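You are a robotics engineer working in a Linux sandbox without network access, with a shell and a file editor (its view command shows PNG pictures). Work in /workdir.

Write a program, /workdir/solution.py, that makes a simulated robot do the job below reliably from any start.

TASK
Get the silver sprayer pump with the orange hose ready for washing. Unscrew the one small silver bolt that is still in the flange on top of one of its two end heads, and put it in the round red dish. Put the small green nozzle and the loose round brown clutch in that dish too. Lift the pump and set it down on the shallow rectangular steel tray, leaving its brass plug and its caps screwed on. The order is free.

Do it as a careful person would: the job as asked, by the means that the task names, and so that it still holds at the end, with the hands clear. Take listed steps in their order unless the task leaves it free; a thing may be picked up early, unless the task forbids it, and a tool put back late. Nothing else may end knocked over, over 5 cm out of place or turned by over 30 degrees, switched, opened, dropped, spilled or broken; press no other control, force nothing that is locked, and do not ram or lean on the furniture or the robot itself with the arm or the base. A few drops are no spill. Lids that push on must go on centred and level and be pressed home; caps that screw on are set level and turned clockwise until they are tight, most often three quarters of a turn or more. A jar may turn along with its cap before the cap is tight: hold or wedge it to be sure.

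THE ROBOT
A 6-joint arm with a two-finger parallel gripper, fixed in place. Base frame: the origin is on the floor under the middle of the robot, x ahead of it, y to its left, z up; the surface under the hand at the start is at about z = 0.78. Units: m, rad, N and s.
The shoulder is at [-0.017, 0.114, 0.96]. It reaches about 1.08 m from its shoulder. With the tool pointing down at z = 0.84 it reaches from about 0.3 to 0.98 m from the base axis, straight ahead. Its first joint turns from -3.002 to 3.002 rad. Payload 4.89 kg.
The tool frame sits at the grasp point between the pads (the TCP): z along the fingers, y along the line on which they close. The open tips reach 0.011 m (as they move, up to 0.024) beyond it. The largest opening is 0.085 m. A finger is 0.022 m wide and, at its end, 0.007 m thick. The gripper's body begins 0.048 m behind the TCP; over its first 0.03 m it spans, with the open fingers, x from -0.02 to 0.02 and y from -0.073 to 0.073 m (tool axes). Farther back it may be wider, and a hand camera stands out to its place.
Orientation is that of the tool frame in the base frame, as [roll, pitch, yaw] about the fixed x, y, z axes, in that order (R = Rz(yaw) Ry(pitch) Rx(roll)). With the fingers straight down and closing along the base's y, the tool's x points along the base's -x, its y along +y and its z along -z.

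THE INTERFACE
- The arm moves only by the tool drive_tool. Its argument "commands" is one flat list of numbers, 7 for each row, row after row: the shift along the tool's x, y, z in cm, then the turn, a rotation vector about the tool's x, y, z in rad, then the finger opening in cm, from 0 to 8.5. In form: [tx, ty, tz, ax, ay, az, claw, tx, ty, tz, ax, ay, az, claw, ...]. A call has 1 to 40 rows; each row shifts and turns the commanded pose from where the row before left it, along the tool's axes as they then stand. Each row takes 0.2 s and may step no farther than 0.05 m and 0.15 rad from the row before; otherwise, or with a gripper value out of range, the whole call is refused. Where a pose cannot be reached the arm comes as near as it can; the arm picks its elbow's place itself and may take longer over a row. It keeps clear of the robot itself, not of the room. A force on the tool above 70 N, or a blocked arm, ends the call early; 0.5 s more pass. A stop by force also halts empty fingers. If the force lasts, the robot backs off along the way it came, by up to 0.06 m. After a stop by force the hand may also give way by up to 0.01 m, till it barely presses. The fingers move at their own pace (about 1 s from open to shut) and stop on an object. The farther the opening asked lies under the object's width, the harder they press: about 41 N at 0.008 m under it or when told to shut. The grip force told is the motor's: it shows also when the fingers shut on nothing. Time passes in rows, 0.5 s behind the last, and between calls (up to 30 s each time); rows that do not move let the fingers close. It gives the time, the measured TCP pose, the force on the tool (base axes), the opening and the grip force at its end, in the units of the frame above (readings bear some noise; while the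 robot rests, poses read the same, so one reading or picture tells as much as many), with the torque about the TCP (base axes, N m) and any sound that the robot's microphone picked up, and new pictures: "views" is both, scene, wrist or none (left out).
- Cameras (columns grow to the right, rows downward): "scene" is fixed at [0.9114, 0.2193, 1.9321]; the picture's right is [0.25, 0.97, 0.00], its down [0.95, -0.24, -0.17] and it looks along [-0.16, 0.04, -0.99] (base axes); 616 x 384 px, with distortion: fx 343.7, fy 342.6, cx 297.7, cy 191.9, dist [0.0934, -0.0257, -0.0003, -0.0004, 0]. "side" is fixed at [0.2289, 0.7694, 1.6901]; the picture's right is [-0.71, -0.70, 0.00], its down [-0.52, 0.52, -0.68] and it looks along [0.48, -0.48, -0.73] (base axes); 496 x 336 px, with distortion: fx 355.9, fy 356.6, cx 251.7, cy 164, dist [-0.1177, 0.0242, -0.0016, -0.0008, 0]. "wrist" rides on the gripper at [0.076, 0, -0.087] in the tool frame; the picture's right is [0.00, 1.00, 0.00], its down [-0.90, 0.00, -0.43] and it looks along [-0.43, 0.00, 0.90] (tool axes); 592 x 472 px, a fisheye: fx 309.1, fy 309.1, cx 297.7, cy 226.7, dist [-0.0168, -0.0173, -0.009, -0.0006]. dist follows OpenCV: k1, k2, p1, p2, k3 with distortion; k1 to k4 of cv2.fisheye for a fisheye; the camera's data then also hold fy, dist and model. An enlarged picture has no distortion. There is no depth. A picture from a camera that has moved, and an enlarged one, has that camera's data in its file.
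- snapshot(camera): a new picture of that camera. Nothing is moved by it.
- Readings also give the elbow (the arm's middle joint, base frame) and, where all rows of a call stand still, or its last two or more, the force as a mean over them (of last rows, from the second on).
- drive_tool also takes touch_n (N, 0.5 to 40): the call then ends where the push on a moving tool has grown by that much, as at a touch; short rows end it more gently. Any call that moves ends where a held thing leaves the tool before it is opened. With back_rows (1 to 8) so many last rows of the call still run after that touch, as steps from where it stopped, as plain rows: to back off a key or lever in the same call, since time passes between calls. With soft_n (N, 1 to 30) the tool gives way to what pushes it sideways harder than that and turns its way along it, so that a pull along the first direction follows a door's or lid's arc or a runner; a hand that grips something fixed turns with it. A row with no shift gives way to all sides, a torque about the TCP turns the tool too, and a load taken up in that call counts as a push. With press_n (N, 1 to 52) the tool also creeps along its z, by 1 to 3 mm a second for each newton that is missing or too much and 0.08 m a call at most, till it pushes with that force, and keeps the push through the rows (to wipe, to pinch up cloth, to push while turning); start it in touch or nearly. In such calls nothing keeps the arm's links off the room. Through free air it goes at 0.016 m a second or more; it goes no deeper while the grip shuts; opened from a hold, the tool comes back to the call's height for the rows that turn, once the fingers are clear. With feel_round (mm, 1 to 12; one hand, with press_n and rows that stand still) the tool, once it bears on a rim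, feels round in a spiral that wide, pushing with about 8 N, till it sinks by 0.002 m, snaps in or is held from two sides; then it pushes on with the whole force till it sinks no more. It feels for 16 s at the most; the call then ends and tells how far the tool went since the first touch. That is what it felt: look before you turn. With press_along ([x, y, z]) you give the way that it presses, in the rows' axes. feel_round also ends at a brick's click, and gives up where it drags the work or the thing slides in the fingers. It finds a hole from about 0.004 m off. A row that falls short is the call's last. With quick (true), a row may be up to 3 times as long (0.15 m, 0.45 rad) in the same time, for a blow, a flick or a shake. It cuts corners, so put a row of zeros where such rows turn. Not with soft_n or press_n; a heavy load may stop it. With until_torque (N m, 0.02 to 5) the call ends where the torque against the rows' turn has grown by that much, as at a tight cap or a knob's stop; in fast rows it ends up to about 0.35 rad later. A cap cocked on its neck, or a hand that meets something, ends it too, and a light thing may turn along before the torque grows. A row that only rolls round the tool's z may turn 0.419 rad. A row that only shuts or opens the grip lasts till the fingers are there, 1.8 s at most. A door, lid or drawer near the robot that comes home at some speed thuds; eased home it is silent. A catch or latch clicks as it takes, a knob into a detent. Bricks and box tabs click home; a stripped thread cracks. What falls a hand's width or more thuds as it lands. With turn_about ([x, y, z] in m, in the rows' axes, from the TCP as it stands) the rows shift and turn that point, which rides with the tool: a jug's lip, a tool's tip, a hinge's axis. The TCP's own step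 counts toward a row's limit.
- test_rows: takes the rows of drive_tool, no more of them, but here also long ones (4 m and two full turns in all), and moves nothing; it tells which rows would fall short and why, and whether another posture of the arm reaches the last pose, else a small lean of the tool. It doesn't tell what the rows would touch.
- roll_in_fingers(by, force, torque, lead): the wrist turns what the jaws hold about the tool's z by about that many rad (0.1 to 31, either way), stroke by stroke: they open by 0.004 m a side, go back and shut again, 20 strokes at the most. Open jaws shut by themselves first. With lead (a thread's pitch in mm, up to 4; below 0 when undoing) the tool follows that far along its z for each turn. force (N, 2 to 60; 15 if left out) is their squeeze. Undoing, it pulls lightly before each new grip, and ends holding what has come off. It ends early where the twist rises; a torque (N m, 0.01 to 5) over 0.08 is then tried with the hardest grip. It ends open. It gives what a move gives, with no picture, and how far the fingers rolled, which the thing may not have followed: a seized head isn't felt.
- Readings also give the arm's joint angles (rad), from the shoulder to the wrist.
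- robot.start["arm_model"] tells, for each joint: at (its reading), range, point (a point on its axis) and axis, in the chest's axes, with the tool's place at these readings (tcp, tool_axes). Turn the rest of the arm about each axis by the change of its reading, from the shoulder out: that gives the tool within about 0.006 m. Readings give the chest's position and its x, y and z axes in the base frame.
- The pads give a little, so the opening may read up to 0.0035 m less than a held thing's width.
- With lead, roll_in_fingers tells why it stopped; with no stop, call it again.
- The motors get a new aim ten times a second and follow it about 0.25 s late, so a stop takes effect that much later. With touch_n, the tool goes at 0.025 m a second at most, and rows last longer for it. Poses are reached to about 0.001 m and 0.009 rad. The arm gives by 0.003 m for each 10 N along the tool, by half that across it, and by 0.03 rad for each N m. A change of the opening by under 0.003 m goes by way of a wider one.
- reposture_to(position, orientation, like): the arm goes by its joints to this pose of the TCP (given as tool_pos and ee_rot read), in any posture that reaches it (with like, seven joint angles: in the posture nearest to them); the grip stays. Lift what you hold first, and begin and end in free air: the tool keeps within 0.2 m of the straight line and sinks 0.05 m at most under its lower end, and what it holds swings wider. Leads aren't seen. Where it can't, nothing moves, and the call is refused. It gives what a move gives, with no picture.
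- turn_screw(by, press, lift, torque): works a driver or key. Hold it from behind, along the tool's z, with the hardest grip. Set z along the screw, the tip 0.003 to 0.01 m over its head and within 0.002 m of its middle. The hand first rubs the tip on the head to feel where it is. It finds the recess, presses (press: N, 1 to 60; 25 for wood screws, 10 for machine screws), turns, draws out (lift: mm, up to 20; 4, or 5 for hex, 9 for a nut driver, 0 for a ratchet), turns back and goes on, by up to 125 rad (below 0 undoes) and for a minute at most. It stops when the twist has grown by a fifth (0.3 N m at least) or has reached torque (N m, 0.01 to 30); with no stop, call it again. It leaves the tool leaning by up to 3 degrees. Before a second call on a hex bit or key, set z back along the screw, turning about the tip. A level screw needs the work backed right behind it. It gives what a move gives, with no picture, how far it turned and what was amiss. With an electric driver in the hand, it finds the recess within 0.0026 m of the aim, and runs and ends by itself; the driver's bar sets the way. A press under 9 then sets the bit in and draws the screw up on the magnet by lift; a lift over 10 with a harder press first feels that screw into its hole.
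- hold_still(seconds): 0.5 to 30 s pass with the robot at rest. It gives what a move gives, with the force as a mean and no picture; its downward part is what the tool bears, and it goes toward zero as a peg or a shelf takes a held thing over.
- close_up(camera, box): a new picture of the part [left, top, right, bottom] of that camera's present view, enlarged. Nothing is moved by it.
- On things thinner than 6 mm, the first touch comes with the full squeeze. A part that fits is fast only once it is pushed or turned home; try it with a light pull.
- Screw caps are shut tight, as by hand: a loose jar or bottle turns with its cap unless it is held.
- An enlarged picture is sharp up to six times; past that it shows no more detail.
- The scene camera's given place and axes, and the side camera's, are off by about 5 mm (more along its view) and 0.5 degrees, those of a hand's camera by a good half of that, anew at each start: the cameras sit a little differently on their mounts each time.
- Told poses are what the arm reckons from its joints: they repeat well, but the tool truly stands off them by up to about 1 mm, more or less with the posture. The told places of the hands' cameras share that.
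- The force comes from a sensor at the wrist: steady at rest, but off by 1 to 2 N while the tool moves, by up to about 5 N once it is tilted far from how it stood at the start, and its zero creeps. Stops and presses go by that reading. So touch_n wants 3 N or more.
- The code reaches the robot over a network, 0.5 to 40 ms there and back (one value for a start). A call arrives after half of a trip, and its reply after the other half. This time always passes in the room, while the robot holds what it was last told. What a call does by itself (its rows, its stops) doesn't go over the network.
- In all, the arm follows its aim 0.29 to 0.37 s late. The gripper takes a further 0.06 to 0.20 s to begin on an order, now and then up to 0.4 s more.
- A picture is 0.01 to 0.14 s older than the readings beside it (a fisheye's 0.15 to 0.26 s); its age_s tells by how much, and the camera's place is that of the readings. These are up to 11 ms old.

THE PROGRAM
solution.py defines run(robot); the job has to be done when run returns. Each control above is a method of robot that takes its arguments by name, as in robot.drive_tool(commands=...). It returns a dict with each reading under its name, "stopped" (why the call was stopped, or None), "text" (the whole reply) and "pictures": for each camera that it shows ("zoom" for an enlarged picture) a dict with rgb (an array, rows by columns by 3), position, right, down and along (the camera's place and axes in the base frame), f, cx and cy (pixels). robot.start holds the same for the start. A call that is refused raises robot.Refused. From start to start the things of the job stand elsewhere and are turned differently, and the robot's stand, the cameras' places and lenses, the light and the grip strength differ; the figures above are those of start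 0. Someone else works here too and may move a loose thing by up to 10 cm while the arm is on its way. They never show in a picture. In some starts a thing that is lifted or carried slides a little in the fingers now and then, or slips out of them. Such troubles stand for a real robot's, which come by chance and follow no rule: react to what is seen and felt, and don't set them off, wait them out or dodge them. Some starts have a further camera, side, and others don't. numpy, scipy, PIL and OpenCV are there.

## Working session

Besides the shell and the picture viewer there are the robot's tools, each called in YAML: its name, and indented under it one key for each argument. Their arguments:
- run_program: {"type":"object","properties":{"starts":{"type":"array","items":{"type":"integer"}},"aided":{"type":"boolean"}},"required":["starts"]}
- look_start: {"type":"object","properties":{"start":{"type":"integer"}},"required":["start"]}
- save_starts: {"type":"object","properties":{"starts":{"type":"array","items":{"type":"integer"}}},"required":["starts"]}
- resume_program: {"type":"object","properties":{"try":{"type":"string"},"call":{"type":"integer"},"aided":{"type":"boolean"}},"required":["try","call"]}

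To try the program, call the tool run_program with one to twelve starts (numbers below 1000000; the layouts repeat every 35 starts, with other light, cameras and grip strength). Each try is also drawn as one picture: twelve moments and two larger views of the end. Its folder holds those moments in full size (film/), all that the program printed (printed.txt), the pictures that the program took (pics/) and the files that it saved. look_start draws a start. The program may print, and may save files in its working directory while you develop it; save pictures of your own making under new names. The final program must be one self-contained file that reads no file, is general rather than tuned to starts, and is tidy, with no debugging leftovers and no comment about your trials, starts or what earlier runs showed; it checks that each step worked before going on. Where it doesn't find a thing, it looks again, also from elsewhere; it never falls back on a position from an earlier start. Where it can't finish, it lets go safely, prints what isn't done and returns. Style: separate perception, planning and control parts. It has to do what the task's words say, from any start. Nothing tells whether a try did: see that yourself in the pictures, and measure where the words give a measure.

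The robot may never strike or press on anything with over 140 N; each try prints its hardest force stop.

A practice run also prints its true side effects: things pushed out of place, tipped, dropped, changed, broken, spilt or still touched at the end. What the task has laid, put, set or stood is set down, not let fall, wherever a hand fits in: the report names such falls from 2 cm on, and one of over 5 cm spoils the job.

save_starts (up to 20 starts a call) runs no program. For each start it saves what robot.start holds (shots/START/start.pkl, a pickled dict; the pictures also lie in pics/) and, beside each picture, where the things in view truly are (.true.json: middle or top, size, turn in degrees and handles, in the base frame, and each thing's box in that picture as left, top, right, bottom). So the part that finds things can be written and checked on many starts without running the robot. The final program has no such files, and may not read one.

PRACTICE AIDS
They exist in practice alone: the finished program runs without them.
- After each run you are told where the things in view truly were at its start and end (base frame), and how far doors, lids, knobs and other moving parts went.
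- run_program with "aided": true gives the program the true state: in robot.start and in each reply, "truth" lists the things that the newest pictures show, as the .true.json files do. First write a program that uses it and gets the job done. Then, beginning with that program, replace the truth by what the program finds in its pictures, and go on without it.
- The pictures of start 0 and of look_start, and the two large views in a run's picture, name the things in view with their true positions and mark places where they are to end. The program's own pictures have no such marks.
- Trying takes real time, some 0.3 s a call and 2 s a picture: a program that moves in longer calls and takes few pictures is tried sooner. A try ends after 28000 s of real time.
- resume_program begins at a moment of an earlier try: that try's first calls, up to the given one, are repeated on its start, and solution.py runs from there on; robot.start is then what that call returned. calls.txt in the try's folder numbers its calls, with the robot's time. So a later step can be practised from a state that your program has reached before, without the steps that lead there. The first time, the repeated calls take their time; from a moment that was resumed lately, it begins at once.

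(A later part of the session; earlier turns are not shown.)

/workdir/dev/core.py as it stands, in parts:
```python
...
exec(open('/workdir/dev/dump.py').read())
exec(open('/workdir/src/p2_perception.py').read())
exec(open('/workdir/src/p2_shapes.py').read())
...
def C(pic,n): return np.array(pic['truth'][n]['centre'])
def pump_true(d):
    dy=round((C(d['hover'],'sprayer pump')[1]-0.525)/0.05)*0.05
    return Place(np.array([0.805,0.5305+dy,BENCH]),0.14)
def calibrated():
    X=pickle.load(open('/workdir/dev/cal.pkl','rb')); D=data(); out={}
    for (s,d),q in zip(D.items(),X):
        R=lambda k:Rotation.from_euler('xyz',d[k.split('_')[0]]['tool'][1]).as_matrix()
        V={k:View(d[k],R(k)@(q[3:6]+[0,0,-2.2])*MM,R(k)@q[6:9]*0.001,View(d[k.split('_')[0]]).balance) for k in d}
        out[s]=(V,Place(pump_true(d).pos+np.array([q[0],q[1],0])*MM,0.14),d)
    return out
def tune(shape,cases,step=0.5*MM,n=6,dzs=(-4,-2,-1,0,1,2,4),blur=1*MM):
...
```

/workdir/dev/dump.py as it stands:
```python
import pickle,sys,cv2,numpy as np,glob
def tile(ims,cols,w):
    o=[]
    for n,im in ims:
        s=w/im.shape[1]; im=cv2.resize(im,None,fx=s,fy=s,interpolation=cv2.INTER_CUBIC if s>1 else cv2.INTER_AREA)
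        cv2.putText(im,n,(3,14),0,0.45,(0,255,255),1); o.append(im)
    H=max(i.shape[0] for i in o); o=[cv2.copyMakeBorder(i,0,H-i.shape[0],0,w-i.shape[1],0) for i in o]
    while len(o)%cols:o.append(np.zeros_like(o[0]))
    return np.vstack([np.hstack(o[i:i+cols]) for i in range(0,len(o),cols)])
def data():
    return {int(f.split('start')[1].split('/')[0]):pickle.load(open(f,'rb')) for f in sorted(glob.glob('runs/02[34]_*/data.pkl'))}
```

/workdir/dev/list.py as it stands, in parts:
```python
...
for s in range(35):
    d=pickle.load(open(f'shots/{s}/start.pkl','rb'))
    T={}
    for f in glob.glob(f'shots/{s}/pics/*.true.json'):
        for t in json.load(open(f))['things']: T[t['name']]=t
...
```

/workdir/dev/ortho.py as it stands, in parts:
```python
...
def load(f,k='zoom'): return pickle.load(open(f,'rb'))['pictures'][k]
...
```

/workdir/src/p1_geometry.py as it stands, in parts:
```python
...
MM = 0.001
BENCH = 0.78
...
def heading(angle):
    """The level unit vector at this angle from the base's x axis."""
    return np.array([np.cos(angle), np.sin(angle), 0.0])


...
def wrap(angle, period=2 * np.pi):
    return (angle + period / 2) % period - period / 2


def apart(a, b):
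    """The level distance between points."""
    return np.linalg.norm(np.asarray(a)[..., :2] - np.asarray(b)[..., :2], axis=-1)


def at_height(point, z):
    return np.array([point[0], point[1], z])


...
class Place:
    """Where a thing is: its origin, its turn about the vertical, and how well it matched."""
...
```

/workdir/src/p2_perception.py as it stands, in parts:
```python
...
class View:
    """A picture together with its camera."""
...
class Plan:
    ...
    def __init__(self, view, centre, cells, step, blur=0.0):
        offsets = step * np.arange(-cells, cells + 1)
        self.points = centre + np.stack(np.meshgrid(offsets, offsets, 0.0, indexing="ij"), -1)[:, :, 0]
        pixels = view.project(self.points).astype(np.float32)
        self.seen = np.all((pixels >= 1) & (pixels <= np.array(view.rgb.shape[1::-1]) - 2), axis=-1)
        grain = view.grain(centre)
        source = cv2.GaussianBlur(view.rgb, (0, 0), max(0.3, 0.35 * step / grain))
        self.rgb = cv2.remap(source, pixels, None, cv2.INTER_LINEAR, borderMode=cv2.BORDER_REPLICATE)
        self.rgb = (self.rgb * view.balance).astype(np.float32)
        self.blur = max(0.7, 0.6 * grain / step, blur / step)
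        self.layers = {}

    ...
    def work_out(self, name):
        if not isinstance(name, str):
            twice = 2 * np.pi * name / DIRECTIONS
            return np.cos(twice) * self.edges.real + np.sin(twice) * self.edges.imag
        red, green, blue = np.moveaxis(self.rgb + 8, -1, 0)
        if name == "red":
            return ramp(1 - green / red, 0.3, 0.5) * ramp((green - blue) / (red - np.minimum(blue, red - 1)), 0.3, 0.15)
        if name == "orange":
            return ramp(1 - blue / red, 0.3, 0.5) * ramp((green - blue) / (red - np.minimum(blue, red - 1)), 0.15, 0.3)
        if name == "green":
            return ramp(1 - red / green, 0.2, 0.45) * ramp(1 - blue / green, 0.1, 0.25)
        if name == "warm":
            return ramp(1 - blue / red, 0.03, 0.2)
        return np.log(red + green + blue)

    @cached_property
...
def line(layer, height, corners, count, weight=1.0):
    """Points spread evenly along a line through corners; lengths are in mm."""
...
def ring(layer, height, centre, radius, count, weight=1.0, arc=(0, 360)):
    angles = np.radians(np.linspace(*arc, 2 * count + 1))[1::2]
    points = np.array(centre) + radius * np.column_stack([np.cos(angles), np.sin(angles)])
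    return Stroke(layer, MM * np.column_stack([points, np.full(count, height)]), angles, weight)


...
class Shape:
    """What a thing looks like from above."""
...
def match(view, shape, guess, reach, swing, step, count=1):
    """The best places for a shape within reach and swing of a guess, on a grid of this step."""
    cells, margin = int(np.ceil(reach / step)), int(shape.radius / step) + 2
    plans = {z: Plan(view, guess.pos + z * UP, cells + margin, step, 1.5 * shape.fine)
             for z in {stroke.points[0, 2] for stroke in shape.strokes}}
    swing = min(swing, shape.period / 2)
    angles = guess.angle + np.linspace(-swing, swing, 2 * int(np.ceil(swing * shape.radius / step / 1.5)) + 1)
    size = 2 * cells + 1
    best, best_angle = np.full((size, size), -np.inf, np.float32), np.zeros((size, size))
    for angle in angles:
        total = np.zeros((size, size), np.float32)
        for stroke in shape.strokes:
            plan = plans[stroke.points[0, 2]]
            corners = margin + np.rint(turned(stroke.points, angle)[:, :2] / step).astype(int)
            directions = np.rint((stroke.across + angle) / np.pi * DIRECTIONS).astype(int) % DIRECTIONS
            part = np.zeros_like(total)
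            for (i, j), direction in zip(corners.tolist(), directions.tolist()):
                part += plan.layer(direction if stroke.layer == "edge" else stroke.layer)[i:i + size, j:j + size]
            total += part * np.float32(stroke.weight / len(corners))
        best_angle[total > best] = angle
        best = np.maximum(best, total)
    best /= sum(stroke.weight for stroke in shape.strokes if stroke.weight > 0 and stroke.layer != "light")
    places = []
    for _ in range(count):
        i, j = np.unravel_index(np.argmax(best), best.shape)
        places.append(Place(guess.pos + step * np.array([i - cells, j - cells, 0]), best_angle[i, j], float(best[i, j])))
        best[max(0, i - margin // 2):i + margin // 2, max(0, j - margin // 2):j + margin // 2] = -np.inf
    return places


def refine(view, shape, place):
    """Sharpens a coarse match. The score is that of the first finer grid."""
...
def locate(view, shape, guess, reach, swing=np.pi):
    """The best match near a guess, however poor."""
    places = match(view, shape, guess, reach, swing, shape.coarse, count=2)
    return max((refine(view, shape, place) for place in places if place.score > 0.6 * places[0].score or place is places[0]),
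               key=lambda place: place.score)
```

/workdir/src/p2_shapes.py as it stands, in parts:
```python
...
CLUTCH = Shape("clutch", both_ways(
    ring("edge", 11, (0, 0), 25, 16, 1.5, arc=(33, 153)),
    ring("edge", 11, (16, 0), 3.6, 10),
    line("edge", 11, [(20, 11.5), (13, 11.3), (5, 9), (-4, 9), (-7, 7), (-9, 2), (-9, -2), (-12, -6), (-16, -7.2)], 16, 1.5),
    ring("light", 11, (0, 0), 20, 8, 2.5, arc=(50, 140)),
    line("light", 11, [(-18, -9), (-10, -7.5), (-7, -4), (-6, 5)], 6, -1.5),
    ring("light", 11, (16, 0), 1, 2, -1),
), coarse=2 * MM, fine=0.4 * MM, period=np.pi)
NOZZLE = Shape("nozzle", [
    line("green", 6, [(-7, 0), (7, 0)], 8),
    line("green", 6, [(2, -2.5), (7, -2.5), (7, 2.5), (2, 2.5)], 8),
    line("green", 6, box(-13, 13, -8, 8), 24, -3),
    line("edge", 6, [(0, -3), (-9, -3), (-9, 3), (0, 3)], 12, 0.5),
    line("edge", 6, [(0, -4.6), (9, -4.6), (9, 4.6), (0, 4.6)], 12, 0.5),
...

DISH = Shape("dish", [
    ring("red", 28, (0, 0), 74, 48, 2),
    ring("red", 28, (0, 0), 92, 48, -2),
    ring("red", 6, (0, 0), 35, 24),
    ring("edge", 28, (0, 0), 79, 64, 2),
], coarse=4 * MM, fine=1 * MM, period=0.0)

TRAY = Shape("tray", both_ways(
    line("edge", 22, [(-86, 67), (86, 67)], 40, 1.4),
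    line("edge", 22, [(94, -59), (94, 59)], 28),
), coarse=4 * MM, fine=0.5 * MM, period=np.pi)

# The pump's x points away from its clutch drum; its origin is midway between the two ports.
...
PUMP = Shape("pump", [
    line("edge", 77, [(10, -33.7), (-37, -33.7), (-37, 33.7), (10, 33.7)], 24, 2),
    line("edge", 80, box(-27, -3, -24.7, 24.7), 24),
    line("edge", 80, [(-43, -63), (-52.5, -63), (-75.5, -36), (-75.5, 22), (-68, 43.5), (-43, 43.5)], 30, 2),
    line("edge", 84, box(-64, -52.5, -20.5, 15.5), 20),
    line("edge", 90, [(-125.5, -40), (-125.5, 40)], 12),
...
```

View /workdir/v/a.png

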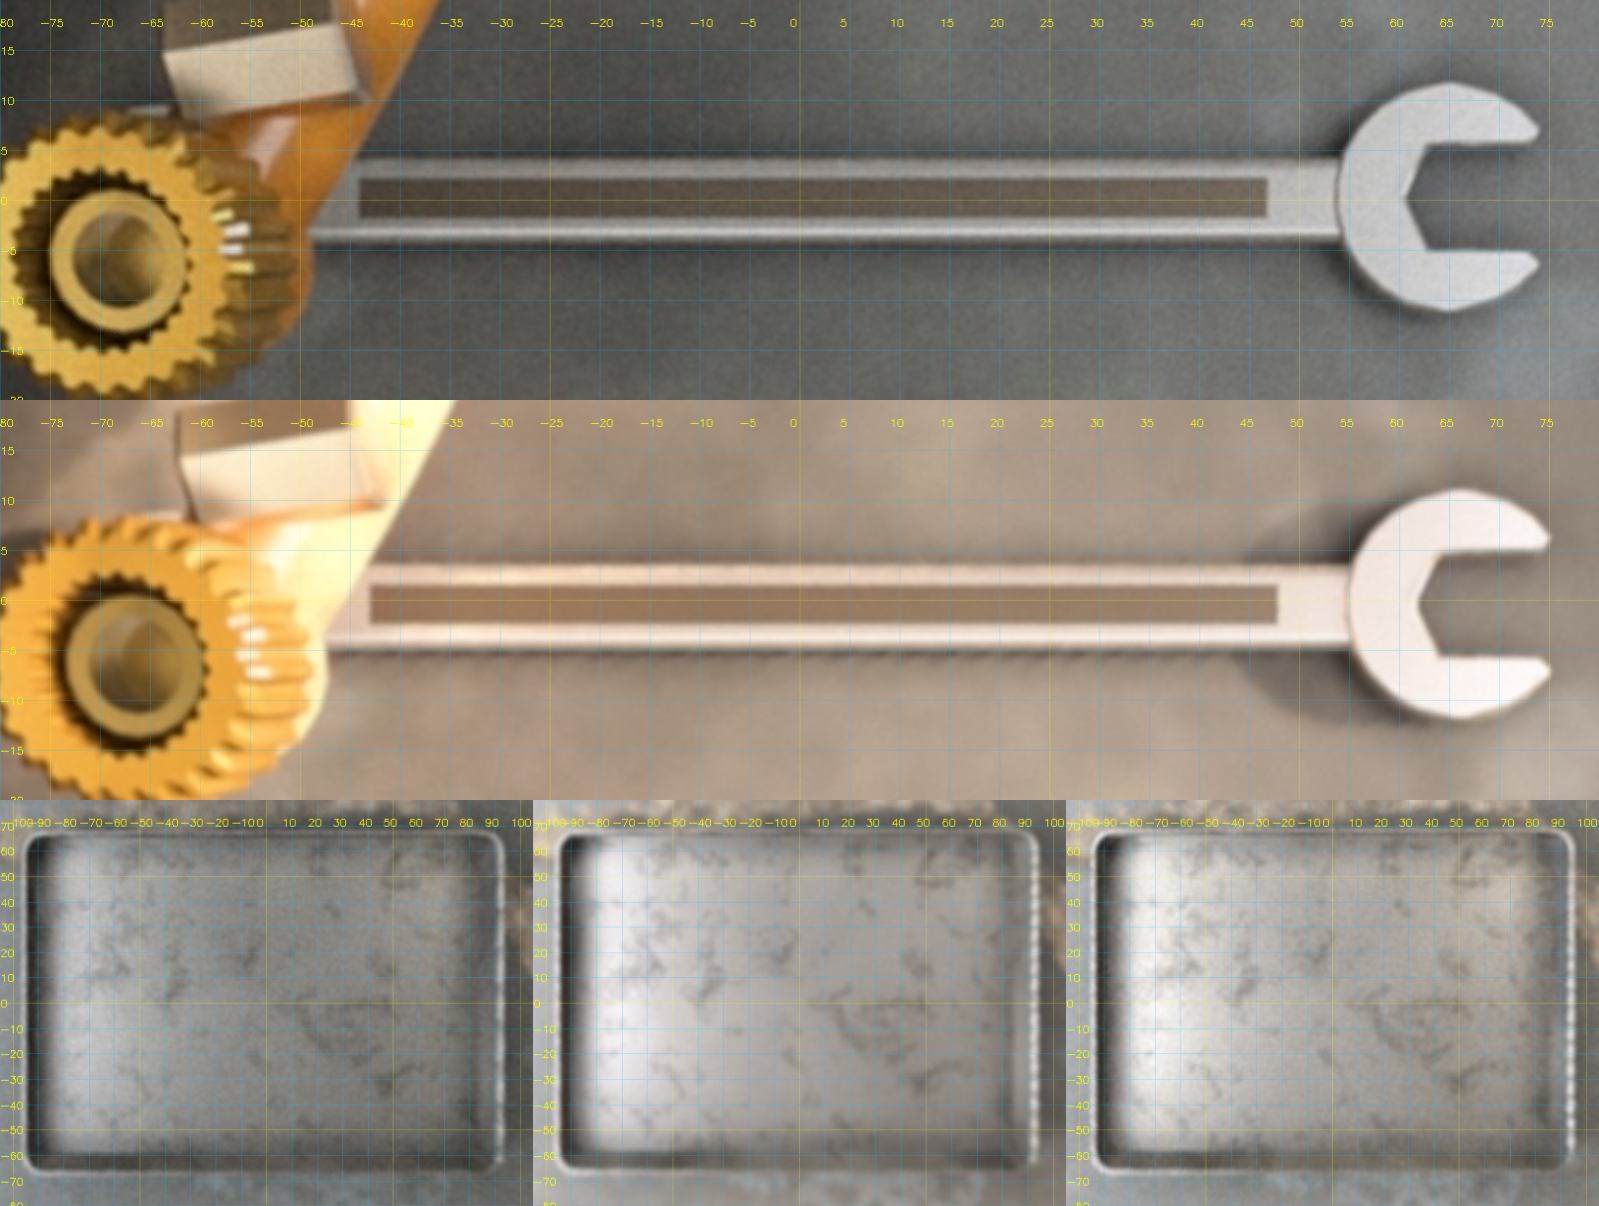

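```bash
cd /workdir && python - <<'E'
s=open('src/p2_shapes.py').read()
s+='''
# The spanner's origin is the middle of its open jaw, which faces along x.
SPANNER = Shape("10 mm spanner", [
    ring("edge", 6, (0, 0), 11.2, 18, 2, arc=(45, 315)),
    line("edge", 6, [(9, 5.3), (-2, 5.3), (-4.3, 0), (-2, -5.3), (9, -5.3)], 12, 2),
    line("edge", 4, [(-13, 3.9), (-100, 3.9)], 16),
    line("edge", 4, [(-13, -3.9), (-100, -3.9)], 16),
    ring("light", 6, (0, 0), 8, 8, 2, arc=(60, 300)),
    line("light", 6, [(0, 0), (10, 0)], 4, -1),
    ring("light", 6, (0, 0), 15, 8, -1, arc=(-130, 130)),
], coarse=2 * MM, fine=0.3 * MM)
'''
open('src/p2_shapes.py','w').write(s)
E
cat > dev/t1.py <<'E'
exec(open('/workdir/dev/core.py').read())
import time
np.set_printoptions(precision=2,suppress=True,linewidth=200)
K=calibrated()
def truth(name,d,P):
    T=lambda n:at_height(C(d['hover'],n),BENCH)
    if name=='pump': return P
    if name=='clutch': return Place(T('loose clutch'),0)
    if name=='nozzle': return Place(T('green nozzle'),np.radians(22))
    if name=='dish': return Place(T('red tank lid'),0)
    if name=='tray': return Place(T('steel parts tray'),np.pi/2)
    return Place(T('10 mm spanner')+0.065*heading(np.radians(-92)),np.radians(-92))
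if __name__=='__main__':
  for sh,keys in [(PUMP,['pump','hover','survey0']),(CLUTCH,['clutch_z0','clutch','survey0']),(NOZZLE,['clutch_z0','clutch','survey0']),(DISH,['dish','survey1']),(TRAY,['tray']),(SPANNER,['spanner_z0','spanner','survey0'])]:
    for k in keys:
        o=[];t=time.time()
        for s,(V,P,d) in K.items():
            T=truth(sh.name,d,P); p=locate(V[k],sh,Place(T.pos+[0.011,-0.007,0],1.0),0.03 if '_z' in k else 0.12)
            o.append([*(p.pos-T.pos)[:2]*1000,np.degrees(wrap(p.angle-T.angle,sh.period or 1e-9)),p.score])
        o=np.array(o); print(sh.name,k,'t %.1f'%((time.time()-t)/8),'mean',o.mean(0),'sd',o.std(0),'min score %.2f'%o[:,3].min())
E
python dev/t1.py
```

```text
pump pump t 0.7 mean [ 0.12 -0.44 -0.02  0.54] sd [0.23 0.27 0.13 0.02] min score 0.49
pump hover t 0.7 mean [-0.08  0.08 -0.23  0.48] sd [0.19 0.11 0.04 0.01] min score 0.47
pump survey0 t 0.7 mean [-1.72 -0.36 -0.18  0.44] sd [0.6  0.55 0.2  0.03] min score 0.40
clutch clutch_z0 t 0.1 mean [ 29.3  -36.8    6.67   1.91] sd [6.97 1.5  2.46 0.04] min score 1.87
clutch clutch t 0.1 mean [ -88.5  -106.45    1.4     1.27] sd [33.18 40.26 30.99  0.25] min score 1.16
clutch survey0 t 0.1 mean [-0.65  0.15  0.59  0.98] sd [0.42 0.84 0.44 0.09] min score 0.84
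nozzle clutch_z0 t 0.0 mean [ -0.14  -0.12 -21.29   0.87] sd [ 0.41  0.58 56.83  0.04] min score 0.78
nozzle clutch t 0.0 mean [ -0.19  -1.17 -21.53   0.84] sd [ 0.57  0.63 56.93  0.02] min score 0.78
nozzle survey0 t 0.0 mean [ -0.57  -1.06 -20.46   0.83] sd [ 0.39  0.66 58.77  0.02] min score 0.78
dish dish t 0.0 mean [-2.18  1.57 -0.    0.81] sd [2.6  1.8  0.   0.04] min score 0.71
dish survey1 t 0.0 mean [-4.08  2.72 -0.    0.78] sd [0.85 1.77 0.   0.06] min score 0.64
tray tray t 0.1 mean [-6.66  0.4  -0.01  0.55] sd [3.38 0.4  0.19 0.02] min score 0.53
10 mm spanner spanner_z0 t 0.6 mean [ 15.68 -33.05  14.01   1.5 ] sd [4.21 3.55 3.06 0.05] min score 1.43
10 mm spanner spanner t 0.9 mean [ -99.37 -105.58  -75.05    1.44] sd [ 5.09 15.88 19.68  0.04] min score 1.33
10 mm spanner survey0 t 1.3 mean [-1.87 -0.41  1.37  0.62] sd [0.35 0.95 2.07 0.06] min score 0.53
```

```bash
cd /workdir && python - <<'E'
s=open('src/p2_perception.py').read()
s=s.replace('''        return np.log(red + green + blue)
''','''        shade = np.log(red + green + blue)
        span, full = {"light": (8 * MM, 0.4), "ridge": (2 * MM, 0.12)}[name]
        return np.clip((shade - cv2.GaussianBlur(shade, (0, 0), span / self.step)) / full, -1, 1)
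''').replace("        self.layers = {}","        self.step = step\n        self.layers = {}")
s=s.replace('''sum(stroke.weight for stroke in shape.strokes if stroke.weight > 0 and stroke.layer != "light")''','''sum(stroke.weight for stroke in shape.strokes if stroke.weight > 0)''')
open('src/p2_perception.py','w').write(s)
s=open('src/p2_shapes.py').read()
s=s.replace('''    line("edge", 22, [(94, -59), (94, 59)], 28),
''','''    line("edge", 22, [(94, -59), (94, 59)], 28),
    line("ridge", 22, [(-86, 67), (86, 67), (94, 59), (94, -59), (86, -67)], 70, 2.5),
''')
s=s.replace('''    ring("light", 11, (0, 0), 20, 8, 2.5, arc=(50, 140)),''','''    ring("light", 11, (0, 0), 20, 8, 1.5, arc=(50, 140)),''').replace("(-6, 5)], 6, -1.5)","(-6, 5)], 6, -1)").replace("(16, 0), 1, 2, -1)","(16, 0), 1, 2, -0.5)")
open('src/p2_shapes.py','w').write(s)
E
cat > dev/t2.py <<'E'
__name__='x'
exec(open('/workdir/dev/t1.py').read())
cases=[(V[k],truth('dish',d,P)) for s,(V,P,d) in K.items() for k in ('dish_z0',)]
for z,rs in ((28,(70,72,74,76,78,80)),(14,(50,52,54,56,58,60)),(8,(60,62,64,66,68,70))):
    tune(Shape('',[ring('edge',z,(0,0),r,60) for r in rs],1,1),cases,n=2,dzs=(-8,-6,-4,-2,0,2,4,6))
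E
python dev/t1.py; python dev/t2.py
```

```text
pump pump t 0.9 mean [ 0.12 -0.44 -0.02  0.54] sd [0.23 0.27 0.13 0.02] min score 0.49
pump hover t 0.9 mean [-0.08  0.08 -0.23  0.48] sd [0.19 0.11 0.04 0.01] min score 0.47
pump survey0 t 0.7 mean [-1.72 -0.36 -0.18  0.44] sd [0.6  0.55 0.2  0.03] min score 0.40
clutch clutch_z0 t 0.0 mean [-0.25  0.75  2.    0.76] sd [0.47 0.89 0.45 0.01] min score 0.74
clutch clutch t 0.0 mean [-0.3   0.1   1.16  0.68] sd [0.48 0.77 0.6  0.02] min score 0.64
clutch survey0 t 0.1 mean [-0.35  0.2   0.6   0.6 ] sd [0.4  0.82 0.44 0.03] min score 0.55
nozzle clutch_z0 t 0.0 mean [ -0.14  -0.12 -21.29   0.87] sd [ 0.41  0.58 56.83  0.04] min score 0.78
nozzle clutch t 0.0 mean [ -0.19  -1.17 -21.53   0.84] sd [ 0.57  0.63 56.93  0.02] min score 0.78
nozzle survey0 t 0.0 mean [ -0.57  -1.06 -20.46   0.83] sd [ 0.39  0.66 58.77  0.02] min score 0.78
dish dish t 0.0 mean [-2.18  1.57 -0.    0.81] sd [2.6  1.8  0.   0.04] min score 0.71
dish survey1 t 0.0 mean [-4.08  2.72 -0.    0.78] sd [0.85 1.77 0.   0.06] min score 0.64
tray tray t 0.1 mean [-0.85 -0.29 -0.03  0.52] sd [0.48 0.63 0.16 0.04] min score 0.47
10 mm spanner spanner_z0 t 0.7 mean [-0.37  0.47  0.01  0.86] sd [0.27 0.82 0.09 0.04] min score 0.79
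10 mm spanner spanner t 1.3 mean [-0.54 -0.38  0.08  0.8 ] sd [0.25 0.84 0.15 0.03] min score 0.73
10 mm spanner survey0 t 1.4 mean [-1.79 -0.33  1.85  0.59] sd [0.36 0.95 1.58 0.05] min score 0.51
0 edge [-0. -0. 28.] now 0.17 best 0.35 dz 4 du 1.0 dv 1.0
1 edge [-0. -0. 28.] now 0.19 best 0.36 dz 2 du 0.5 dv 1.0
2 edge [ 0.  0. 28.] now 0.42 best 0.51 dz 2 du -1.0 dv -1.0
3 edge [ 0. -0. 28.] now 0.48 best 0.62 dz -2 du 0.0 dv -0.5
4 edge [-0. -0. 28.] now 0.18 best 0.42 dz 0 du 1.0 dv 1.0
5 edge [ 0. -0. 28.] now 0.50 best 0.56 dz 0 du -1.0 dv 0.0
0 edge [-0. -0. 14.] now 0.11 best 0.15 dz 6 du 1.0 dv -1.0
1 edge [-0.  0. 14.] now 0.15 best 0.20 dz 6 du 1.0 dv 1.0
2 edge [-0. -0. 14.] now 0.17 best 0.29 dz 6 du -1.0 dv 1.0
3 edge [ 0. -0. 14.] now 0.26 best 0.39 dz -8 du -1.0 dv -0.5
4 edge [-0. -0. 14.] now 0.36 best 0.48 dz 0 du -1.0 dv -1.0
5 edge [-0. -0. 14.] now 0.46 best 0.56 dz -2 du 0.5 dv 0.5
0 edge [-0. -0.  8.] now 0.39 best 0.56 dz 4 du 0.5 dv 0.5
1 edge [-0. -0.  8.] now 0.48 best 0.56 dz 2 du 0.0 dv -0.5
2 edge [ 0. -0.  8.] now 0.32 best 0.45 dz -6 du 1.0 dv 0.0
3 edge [-0.  0.  8.] now 0.17 best 0.41 dz 6 du 1.0 dv 1.0
4 edge [-0. -0.  8.] now 0.26 best 0.56 dz 6 du -1.0 dv -0.5
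5 edge [-0. -0.  8.] now 0.60 best 0.61 dz 0 du 0.5 dv 0.0
```

```bash
cd /workdir && python - <<'E'
s=open('src/p2_shapes.py').read()
a=s.index('DISH = Shape'); b=s.index('TRAY = Shape')
s=s[:a]+'''DISH = Shape("dish", [
    ring("red", 28, (0, 0), 76, 48, 2),
    ring("red", 28, (0, 0), 95, 48, -2),
    ring("red", 12, (0, 0), 52, 32),
    ring("edge", 28, (0, 0), 80, 64, 2),
    ring("edge", 28, (0, 0), 75.5, 48),
    ring("edge", 12, (0, 0), 60.5, 48),
], coarse=4 * MM, fine=1 * MM, period=0.0)

'''+s[b:]
open('src/p2_shapes.py','w').write(s)
E
cat > dev/t3.py <<'E'
__name__='x'
exec(open('/workdir/dev/t1.py').read())
import json
for k in ('dish','dish_z0','survey1'):
    o=np.array([[*(lambda p,T:[*(p.pos-T.pos)[:2]*1000,p.score])(locate(V[k],DISH,truth('dish',d,P),0.1),truth('dish',d,P))] for s,(V,P,d) in K.items()]); print(k,o.mean(0),o.std(0))
def report(tag,items,sh,centre,reach):
    good=[];bad=[];err=[];t=time.time();miss=[]
    for name,v,T in items:
        c=[refine(v,sh,p) for p in match(v,sh,Place(centre(v)),reach,np.pi,sh.coarse,3)]
        g=[p for p in c if apart(p.pos,T.pos)<0.02]; b=[p for p in c if apart(p.pos,T.pos)>=0.02]
        if g: good.append(g[0].score); err.append(apart(g[0].pos,T.pos)*1000)
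        if not g or (b and max(p.score for p in b)>g[0].score): miss.append(name)
        if b: bad.append(max(p.score for p in b))
    print(tag,sh.name,'t %.1f'%((time.time()-t)/len(items)),'good',np.percentile(good or [0],[0,50]),'bad',np.percentile(bad,[50,100]),'err',np.percentile(err or [0],[50,100]),'miss',miss,flush=True)
for sh in (PUMP,CLUTCH,NOZZLE,DISH,TRAY,SPANNER):
    k='survey1' if sh is DISH else 'tray' if sh is TRAY else 'survey0'
    report(k,[(s,View(d[k]),truth(sh.name,d,P)) for s,(V,P,d) in list(K.items())[:4 if sh is SPANNER else 8]],sh,lambda v:at_height(v.position+[0.1,0,0],BENCH),0.3)
S={}
for s in range(0,40):
    st=pickle.load(open(f'shots/{s}/start.pkl','rb')); T={}
    for f in glob.glob(f'shots/{s}/pics/*.true.json'):
        for t in json.load(open(f))['things']: T[t['name']]=t
    dy=T['sprayer pump']['centre'][1]-0.525
    T['green nozzle']=dict(centre=[0.644,0.41+dy,0]); T['10 mm spanner']=dict(centre=[0.729,0.382+dy,0])
    S[s]=(st,{'hover':{'truth':T}},Place(np.array([0.805,0.5305+dy,BENCH]),0.14))
for cam in ('scene','wrist'):
  for sh in (PUMP,DISH,TRAY,CLUTCH,NOZZLE):
    report(cam,[(s,View(st['pictures'][cam]),truth(sh.name,d,P)) for s,(st,d,P) in list(S.items())[:12 if sh in(PUMP,CLUTCH) else 40] if cam in st['pictures']],sh,lambda v:np.array([0.7,0.2,BENCH]),0.5)
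E
python dev/t3.py
```

```text
dish [-2.07  0.55  0.72] [0.96 0.9  0.04]
dish_z0 [-1.25  0.55  0.75] [1.06 0.69 0.06]
survey1 [-3.07  0.6   0.7 ] [1.15 1.85 0.05]
survey0 pump t 2.3 good [0.38 0.43] bad [0.17 0.18] err [4.81 9.02] miss []
survey0 clutch t 0.2 good [0.54 0.61] bad [0.45 0.49] err [2.95 4.27] miss []Traceback (most recent call last):
  File "/workdir/dev/t3.py", line 17, in <module>
    report(k,[(s,View(d[k]),truth(sh.name,d,P)) for s,(V,P,d) in list(K.items())[:4 if sh is SPANNER else 8]],sh,lambda v:at_height(v.position+[0.1,0,0],BENCH),0.3)
    ~~~~~~^^^^^^^^^^^^^^^^^^^^^^^^^^^^^^^^^^^^^^^^^^^^^^^^^^^^^^^^^^^^^^^^^^^^^^^^^^^^^^^^^^^^^^^^^^^^^^^^^^^^^^^^^^^^^^^^^^^^^^^^^^^^^^^^^^^^^^^^^^^^^^^^^^^^^^^^^^
  File "/workdir/dev/t3.py", line 14, in report
    print(tag,sh.name,'t %.1f'%((time.time()-t)/len(items)),'good',np.percentile(good or [0],[0,50]),'bad',np.percentile(bad,[50,100]),'err',np.percentile(err or [0],[50,100]),'miss',miss,flush=True)
                                                                                                           ~~~~~~~~~~~~~^^^^^^^^^^^^^^
    return _quantile_unchecked(
        a, q, axis, out, overwrite_input, method, keepdims, weights)
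    return _ureduce(a,
                    func=_quantile_ureduce_func,
    ...<5 lines>...
                    overwrite_input=overwrite_input,
                    method=method)
    r = func(a, **kwargs)
    result = _quantile(arr,
                       quantiles=q,
    ...<2 lines>...
                       out=out,
                       weights=wgt)
    slices_having_nans = np.isnan(arr[-1, ...])
                                  ~~~^^^^^^^^^
IndexError: index -1 is out of bounds for axis 0 with size 0
```

```bash
cd /workdir && sed -i 's#best\[max(0, i - margin // 2):i + margin // 2, max(0, j - margin // 2):j + margin // 2\] = -np.inf#best[max(0, i - margin):i + margin, max(0, j - margin):j + margin] = -np.inf#' src/p2_perception.py && sed -i 's/np.percentile(bad,/np.percentile(bad or [0],/' dev/t3.py && timeout 560 python dev/t3.py
```

```text
dish [-2.07  0.55  0.72] [0.96 0.9  0.04]
dish_z0 [-1.25  0.55  0.75] [1.06 0.69 0.06]
survey1 [-3.07  0.6   0.7 ] [1.15 1.85 0.05]
survey0 pump t 2.6 good [0.38 0.43] bad [0.17 0.18] err [4.81 9.02] miss []
survey0 clutch t 0.2 good [0.54 0.61] bad [0.45 0.49] err [2.95 4.27] miss []
survey0 nozzle t 0.1 good [0.78 0.84] bad [0.21 0.25] err [4.05 5.33] miss []
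survey1 dish t 0.1 good [0.59 0.69] bad [0.08 0.09] err [ 3.99 10.67] miss []
tray tray t 0.5 good [0.21 0.41] bad [0.21 0.23] err [ 3.52 12.34] miss []
survey0 10 mm spanner t 2.5 good [0.52 0.56] bad [0.52 0.52] err [2.9  6.13] miss []
scene pump t 2.9 good [0.43 0.56] bad [0.25 0.3 ] err [ 8.03 14.26] miss []
scene dish t 0.2 good [0.41 0.53] bad [0.21 0.52] err [ 9.87 18.09] miss [12]
scene tray t 0.7 good [0.2  0.52] bad [0.3  0.56] err [10.2  18.59] miss [23, 24, 25, 35, 36]
scene clutch t 0.5 good [0.48 0.67] bad [0.5  0.59] err [ 8.96 14.65] miss [0, 1, 6, 10]
scene nozzle t 0.4 good [0.31 0.78] bad [0.26 0.77] err [ 9.61 18.08] miss [1, 23, 32, 36]
wrist pump t 3.8 good [0.27 0.35] bad [0.19 0.24] err [ 6.02 12.75] miss [1, 8]
wrist dish t 0.2 good [0.15 0.61] bad [0.17 0.52] err [ 7.68 15.92] miss [1, 3, 4, 5, 8, 9, 11, 13, 14, 16, 17, 18, 20, 21, 23, 25, 26, 27, 29, 30, 31, 33, 34]
wrist tray t 0.9 good [0.22 0.43] bad [0.24 0.37] err [ 4.69 18.56] miss [4, 13, 20, 29, 32, 38]
wrist clutch t 0.8 good [0.49 0.55] bad [0.52 0.59] err [4.12 5.77] miss [1, 3, 5, 6, 10, 11]
wrist nozzle t 0.4 good [0.65 0.79] bad [0.18 0.27] err [ 4.05 10.54] miss [25]
```

```bash
cd /workdir && ls dev; for f in 7 8 9; do echo "--- e$f"; cat dev/e$f.py; done | head -120; for f in 14 15 16; do echo "--- e$f"; cat dev/e$f.py; done
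```

```text
ba.py
ba2.py
base.py
cal.pkl
collect.py
core.py
dump.py
e1.py
e10.py
e11.py
e12.py
e13.py
e14.py
e15.py
e16.py
e2.py
e3.py
e4.py
e5.py
e6.py
e7.py
e8.py
e9.py
list.py
m.py
mont.py
ortho.py
t1.py
t2.py
t3.py
--- e7
Z=np.array([0,0,1.])
def run(robot):
    a=A(robot)
    O=np.array([0.805,0.5305,0]);u=np.array([0.990,0.139,0]);v=np.array([-0.139,0.990,0])
    def tr():
        p=a.truth('sprayer pump');t=a.truth('steel parts tray')
        return 'pump %s %s %s %s tray %s %s %s'%(p['centre'],p['yaw'],p['tilt'],p['foot_top_z'],t['centre'],t['yaw'],t['tilt'])
    def hold():
        a.last=robot.hold_still(seconds=1.0); print('hold',a.st(),tr())
    G=O-u*0.023; R=down(0.14)
    a.go(G+Z*0.93,R,claw=8.5); hold()
    a.go(G+Z*0.88,R); a.snap('wrist','s')
    a.go(G+Z*0.85,R,step=0.002,touch_n=4)
    a.go(a.cp+Z*0.0045,R); a.snap('wrist','s')
    a.grip(0); hold()
    a.go(a.cp+Z*0.012,R,step=0.002); hold()
    a.go(a.cp+Z*0.035,R,step=0.005); hold(); a.snap('wrist','s'); a.snap('side','s')
    a.go(a.cp-v*0.08-u*0.02,R,step=0.01); hold()
    T=np.array([0.45+0.015,0.28,a.cp[2]])
    a.go(T,down(0),step=0.015); hold()
    for i in range(16):
        a.go(a.cp-Z*0.004,step=0.002,quiet=True); hold()
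        if a.last['wrist_force'][2]>2: break
    c=a.snap('side','s')['pictures']['side']; zz(a,'side',c,T-Z*0.05,70,'z',1.5)
    a.grip(8.5); hold()
    a.go(a.cp+Z*0.15); hold()
    c=a.snap('wrist','s'); 
    c=a.snap('side','s')['pictures']['side']; zz(a,'side',c,T-Z*0.05,70,'z',1.5)
--- e8
Z=np.array([0,0,1.])
def run(robot):
    a=A(robot); a.claw=0
    def tr():
        p=a.truth('sprayer pump');t=a.truth('steel parts tray')
        return 'pump %s %s %s %s tray %s %s %s'%(p['centre'],p['yaw'],p['tilt'],p['foot_top_z'],t['centre'],t['yaw'],t['tilt'])
    C=np.array([0.45,0.28,0])
    yaw,du,dv=np.pi/2,0.010,0
    R=down(yaw); u=-R[:,0]; v=R[:,1]
    P=C+u*du+v*dv
    a.go(P+Z*0.895,R,step=0.02,quiet=True)
    for i in range(16):
        a.drive([[0,0,0.15,0,0,0,0]]*2+[[0,0,0,0,0,0,0]]*2); print(a.st()[:100],tr())
        if a.last['wrist_force'][2]>-2: break
    a.grip(8.5); a.go(a.cp+Z*0.08); print(tr())
    for T,yaw,lean in [([0.45,0.28,0.80],np.pi/2,1.0),([0.45,0.28,0.80],np.pi+0.3,0.7)]:
        p,R=lookpose(T,yaw,lean,0.34,0.2)
        a.go([a.cp[0],a.cp[1],1.02]); a.go([p[0],p[1],1.02],R); a.go(p,R)
        c=a.snap('wrist','s')['pictures']['wrist']; zz(a,'wrist',c,T,130,'z')
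--- e9
Z=np.array([0,0,1.])
def run(robot):
    a=A(robot)
    D=np.array(a.truth('red tank lid')['centre']); D[2]=0
    a.go(D+[-0.02,0,0.95],down(0),claw=0)
    a.go(D+[-0.03,0,0.86],down(0))
    r=a.snap('wrist','s')
    for t in r['truth']:
        if np.linalg.norm(np.array(t['centre'][:2])-D[:2])<0.09: print(t['name'],np.round((np.array(t['centre'])-D)*1000),t['size'],t['yaw'],t['tilt'],t['foot_top_z'])
    for rr in [0.035,0.05,0.058,0.064]:
        ang=np.radians(177+54+130)
        e=np.array([np.cos(ang),np.sin(ang),0])
        R=down(ang+np.pi/2) if np.cos(ang+np.pi/2)>0 else down(ang-np.pi/2)
        a.go(D+e*rr+Z*0.85,R,quiet=True);a.go(D+e*rr+Z*0.835,R,quiet=True)
        a.drive([[0,0,0.1,0,0,0,0]]*35,touch_n=3); print(rr,a.p[2]-0.0242)
        a.go(D+e*rr+Z*0.85,R,quiet=True)
--- e14
Z=np.array([0,0,1.])
def run(robot):
    a=A(robot)
    pc=np.array(a.truth('sprayer pump')['centre']); dy=round((pc[1]-0.525)/0.05)*0.05
    O=np.array([0.805,0.5305+dy,0]);u=np.array([0.990,0.139,0]);v=np.array([-0.139,0.990,0])
    B=O+u*0.0215-v*0.1216
    def tr():
        s=''
        for n in ['head bolt','sprayer pump','10 mm spanner']:
            p=a.truth(n,B+Z*0.85)
            if p: s+=' %s %s %s %s'%(n[:4],p['centre'],p['yaw'],p['tilt'])
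        return s
    def look(T,half,name):
        r=a.snap('wrist',name); zz(a,'wrist',r['pictures']['wrist'],T,half,name+'z'); a.last=dict(a.last,truth=r['truth'])
    e=np.array([np.cos(np.radians(88)),np.sin(np.radians(88)),0])
    C=np.array([0.729,0.382+dy,0]); H=C-e*0.063; L=0.058
    G=H+e*L; R=down(np.radians(88))
    def probe(P,R,z0,claw,name):
        a.go(P+Z*(z0+0.03),R,claw=claw,quiet=True); a.go(P+Z*z0,R,quiet=True,step=0.01)
        a.last=robot.drive_tool(commands=[0,0,0.05,0,0,0,claw]*30,touch_n=3); a.sync(); print(name,a.p[2]-0.0243,a.last['wrist_force'])
        a.go(P+Z*(z0+0.03),R,quiet=True)
    Rb=down(0.14)
    a.go(B+Z*0.95,Rb,claw=0,quiet=True)
    probe(B+u*0.006,Rb,0.893,0,'bolt top')
    probe(B+u*0.004,Rb,0.889,1.5,'flange')
    probe(O+v*0.1216+u*0.026,Rb,0.889,0,'flange2')
    a.go(G+Z*0.93,Rb,claw=2.2,quiet=True)
    probe(G,R,0.812,2.2,'table')
    a.go(G+Z*0.86,R,claw=2.2,quiet=True); a.go(G+Z*0.84,R,quiet=True)
    a.go(G+Z*0.8055,R,step=0.005); a.grip(0)
    a.go(a.cp+Z*0.006,step=0.002,quiet=True); a.go(a.cp-e*0.06,step=0.01,quiet=True); print(a.st()[:120],tr())
    a.go(a.cp+Z*0.03+[0.03,0,0],step=0.01,quiet=True)
    a.go(a.cp,down(0),quiet=True); R=down(0.14-np.pi/2); a.go(a.cp,R,quiet=True)
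    z=0.8055+0.0775
    a.go(B-v*(L+0.03)+Z*z,R,step=0.015); look(B-v*0.015+Z*0.86,90,'c'); print(tr())
    a.go(B-v*(L+0.016)+Z*z,R,step=0.005); look(B-v*0.005+Z*0.86,70,'d'); print(tr())
    a.go(B-v*(L-0.002)+Z*z,R,step=0.001,touch_n=3); look(B+Z*0.86,70,'e'); print(tr())
    piv=a.cR.T@(B+Z*z-a.cp); print(piv)
    for i in range(8):
        a.last=robot.drive_tool(commands=[0,0,0,0,0,-0.045,0]*2+[0]*14,turn_about=[float(x) for x in piv]); print(a.st()[:125],tr())
    look(B+Z*0.86,70,'f')
--- e15
Z=np.array([0,0,1.])
def run(robot):
    a=A(robot)
    pc=np.array(a.truth('sprayer pump')['centre']); dy=round((pc[1]-0.525)/0.05)*0.05
    O=np.array([0.805,0.5305+dy,0]);u=np.array([0.990,0.139,0]);v=np.array([-0.139,0.990,0])
    B=O+u*0.0215-v*0.1216
    def tr():
        b=a.truth('head bolt',B+Z*0.85);p=a.truth('sprayer pump')
        return 'bolt %s pump %s %s %s'%(b and b['yaw'],p['centre'],p['yaw'],p['tilt'])
    def look():
        r=a.snap('wrist','s'); a.last=dict(a.last,truth=r['truth'])
    S=np.array([0.544,0.56+dy,0.788])+np.array([0.951,0.309,0])*0.076
    R=down(np.pi-0.3,-0.0); 
    R=down(-2.2,0.55); p=S-R@(CAMA*0.2+CAMP)
    a.go([p[0],p[1],1.0],down(-1.2),claw=0,quiet=True); a.go([p[0],p[1],1.0],down(-2.2),quiet=True)
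    for yaw,lean in [(-2.6,0.0)]:
        R=down(yaw,lean); p=S+np.array([0.951,0.309,0])*0.16-R@CAMP; p[2]=0.89
        R=down(0.3,-0.0)
    R=down(-2.6); a.go([S[0]+0.02,S[1]-0.04,1.0],R,quiet=True); a.go([S[0]+0.02,S[1]-0.04,0.85],R,quiet=True)
    r=a.snap('wrist','t'); zz(a,'wrist',r['pictures']['wrist'],S,50,'tz')
    a.go([S[0]+0.02,S[1]-0.04,0.97],R,quiet=True); a.go(a.cp,down(-1.2),quiet=True)
    off=0.003
    def pose(th,z):
        R=down(0.14+th); return B+Z*z-R[:,0]*off,R
    h=np.pi/6
    a.go(*pose(-h,0.95),claw=1.7,quiet=True)
    a.go(*pose(-h,0.90),quiet=True); look()
    a.go(*pose(-h,0.8815),step=0.003,quiet=True)
    def call(rows,**k):
        a.last=robot.drive_tool(commands=[float(x) for r in rows for x in r],turn_about=[off,0,0],**k)
    St=lambda c,n=1:[[0,0,0,0,0,0,c]]*n
    for sp in [0.03,0.15]:
      for T in [0.12,0.16,0.2,0.24]:
        call(St(0)+St(0,2))
        call([[0,0,0,0,0,-sp,0]]*int(0.45/sp),until_torque=T); l=a.last
        print(sp,T,l['stopped'] and l['stopped'][:30],round(l['ee_rot'][2],3),l['moment'][2],l['grip_width'],tr())
        call(St(1.6)); a.sync(); a.claw=1.6; a.go(*pose(-h,0.8815),quiet=True)
    # press on the head with shut fingers
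    a.go(a.cp+Z*0.02,quiet=True); a.go(B+Z*0.895+u*0.002,down(0.14),claw=0,quiet=True);a.drive(St(0,3))
    a.go(B+Z*0.8865+u*0.002,quiet=True,step=0.003)
    for i in range(8):
        a.drive([[0,0,0.1,0,0,0,0]]*2+St(0,2)); print(a.st()[:130],tr())
        if a.last['wrist_force'][2]>52 or a.truth('sprayer pump')['tilt']>1: break
    for i in range(3):
        a.drive([[0,0,0,0,0,-0.1,0]]*2); print(a.st()[:130],tr())
    a.go(a.cp+Z*0.03,step=0.003,quiet=True); print(tr())
--- e16
Z=np.array([0,0,1.])
def run(robot):
    a=A(robot); a.claw=0; dy=-0.05
    O=np.array([0.805,0.5305+dy,0]);u=np.array([0.990,0.139,0]);v=np.array([-0.139,0.990,0])
    B=O+u*0.0215-v*0.1216
    def tr():
        s=''
        for n in ['head bolt','10 mm spanner']:
            p=a.truth(n,B+Z*0.85)
            if p: s+=' %s %s %s %s'%(n[:4],p['centre'],p['yaw'],p['tilt'])
        return s
    def look(T,half,name):
        r=a.snap('wrist',name); zz(a,'wrist',r['pictures']['wrist'],T,half,name+'z'); a.last=dict(a.last,truth=r['truth'])
    def show(): 
        l=a.last; print(np.round(a.R.T@(B-a.p*[1,1,0])*1000,1)[:2],np.round(a.R.T@l['wrist_force'],1),l['moment'][2],l['grip_width'],tr(),a.extra()[:100])
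    L=0.0603
    for dyy in [0.1,-0.2,0.2,-0.1,0,0]:
        a.last=robot.drive_tool(commands=[0,dyy/5,0,0,0,0,0]*5,press_n=3,press_along=[1,0,0]); show()
        if (a.R.T@(B-a.p))[0]<L+0.003: break
    look(B+Z*0.86,70,'e')
    piv=a.R.T@((B-a.p)*[1,1,0])
    for i in range(7):
        a.last=robot.drive_tool(commands=[0,0,0,0,0,-0.045,0]*2+[0]*14,turn_about=[float(x) for x in piv]); show()
    look(B+Z*0.86,70,'f')
```

```bash
cd /workdir && ls runs | head -14; cut -c1-170 runs/021_start9/printed.txt | tail -22; cut -c1-170 runs/011_start0/printed.txt | tail -12
```

```text
003_start0
004_start0
005_start0
006_start0
007_start0
008_start0
009_start0
010_start0
011_start0
012_start0
013_start2
014_start1
014_start10
014_start11
[70.6 -0.7] [-0.7 -1.9  0.8] 0.16 0.0085  10 m [0.855, 0.289, 0.861] 99.0 0 
[66.4  0.3] [-0.1  0.6  1.1] -0.01 0.0085  10 m [0.853, 0.293, 0.86] 98.0 0 
[61.9 -0.7] [-1.1 -2.4  1.3] 0.14 0.0085  10 m [0.853, 0.298, 0.861] 99.0 0 
[61.9 -1. ] [-1.6 -1.7 -0.6] 0.09 0.0085  head [0.844, 0.364, 0.853] -82.0 0 10 m [0.859, 0.299, 0.861] 103.0 0 
[61.6 -2.3] [ 0.2  1.2 -0.2] -0.33 0.0088  head [0.846, 0.364, 0.853] -78.0 0 10 m [0.866, 0.301, 0.861] 107.0 0 
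[62.2 -1.8] [-1.2  1.5  0.1] -0.38 0.0088  head [0.846, 0.364, 0.853] -74.0 0 10 m [0.871, 0.303, 0.861] 112.0 0 
[62.3 -2.1] [-0.2  1.2  0. ] -0.3 0.0088  head [0.846, 0.364, 0.853] -68.0 0 10 m [0.877, 0.306, 0.861] 118.0 0 
[62.5 -1.7] [-2.4  3.1  0.6] -0.32 0.0088  head [0.846, 0.364, 0.853] -63.0 0 10 m [0.882, 0.308, 0.861] 123.0 0 
[62.6 -2. ] [-3.9  2.6  0.2] -0.26 0.0088  head [0.846, 0.364, 0.853] -57.0 0 10 m [0.887, 0.312, 0.861] 128.0 0 
[62.8 -1.8] [-2.7  1.5 -0.4] -0.12 0.0085  head [0.845, 0.364, 0.853] -51.0 0 10 m [0.892, 0.316, 0.861] 134.0 0 
1.57 0.012 0 p [0.4499, 0.2926, 0.8742] yaw -1.576 F [-0.8, -0.2, -21.8] M [0.17, -0.06, 0.0] w 0.0788 g 39.7 t 7 pump [0.449, 0.276, 0.836] -1.0 9 [0.778, 0.895] tray [0
STOP stopped in row 14: the force on the tool changed by as much as was asked; the commanded pose now lies on the row's line, as far along as the tool got
1.57 0.018 0 p [0.4503, 0.2977, 0.8733] yaw -1.567 F [-0.2, -0.1, -21.7] M [0.14, 0.01, 0.0] w 0.0788 g 39.3 t 84 pump [0.449, 0.282, 0.836] 0.0 8 [0.777, 0.894] tray [0.
STOP stopped in row 14: the force on the tool changed by as much as was asked; the commanded pose now lies on the row's line, as far along as the tool got
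1.57 0.024 0 p [0.45, 0.3039, 0.8728] yaw -1.576 F [0.3, -0.4, -21.8] M [0.05, 0.05, 0.01] w 0.0788 g 39.5 t 89.5 pump [0.449, 0.288, 0.835] -1.0 8 [0.778, 0.892] tray [0
STOP stopped in row 13: the force on the tool changed by as much as was asked; the commanded pose now lies on the row's line, as far along as the tool got
1.57 0.012 0.008 p [0.442, 0.2919, 0.8737] yaw -1.567 F [-0.3, 0.0, -21.3] M [0.07, -0.01, 0.02] w 0.0788 g 39.2 t 94 pump [0.441, 0.276, 0.836] 0.0 8 [0.778, 0.894] tray
STOP stopped in row 13: the force on the tool changed by as much as was asked; the commanded pose now lies on the row's line, as far along as the tool got
1.57 0.012 -0.008 p [0.4579, 0.292, 0.8744] yaw -1.576 F [-1.2, 0.2, -22.6] M [0.1, -0.09, 0.0] w 0.0788 g 39.4 t 99.9 pump [0.457, 0.276, 0.837] -1.0 8 [0.779, 0.894] tr
STOP heard: thud, thud, thud
stopped in row 14: the held thing left the tool; the commanded pose is now the measured one
go err [ 1.4 -0.1 10.4] 0.0035 p [0.5014, 0.1999, 1.1604] yaw -1.569 F [-0.4, 1.0, -0.8] M [-0.13, -0.06, -0.01] w 0.0397 g 1.2 t 105.0 heard: thud, thud, thud | stopped 
```

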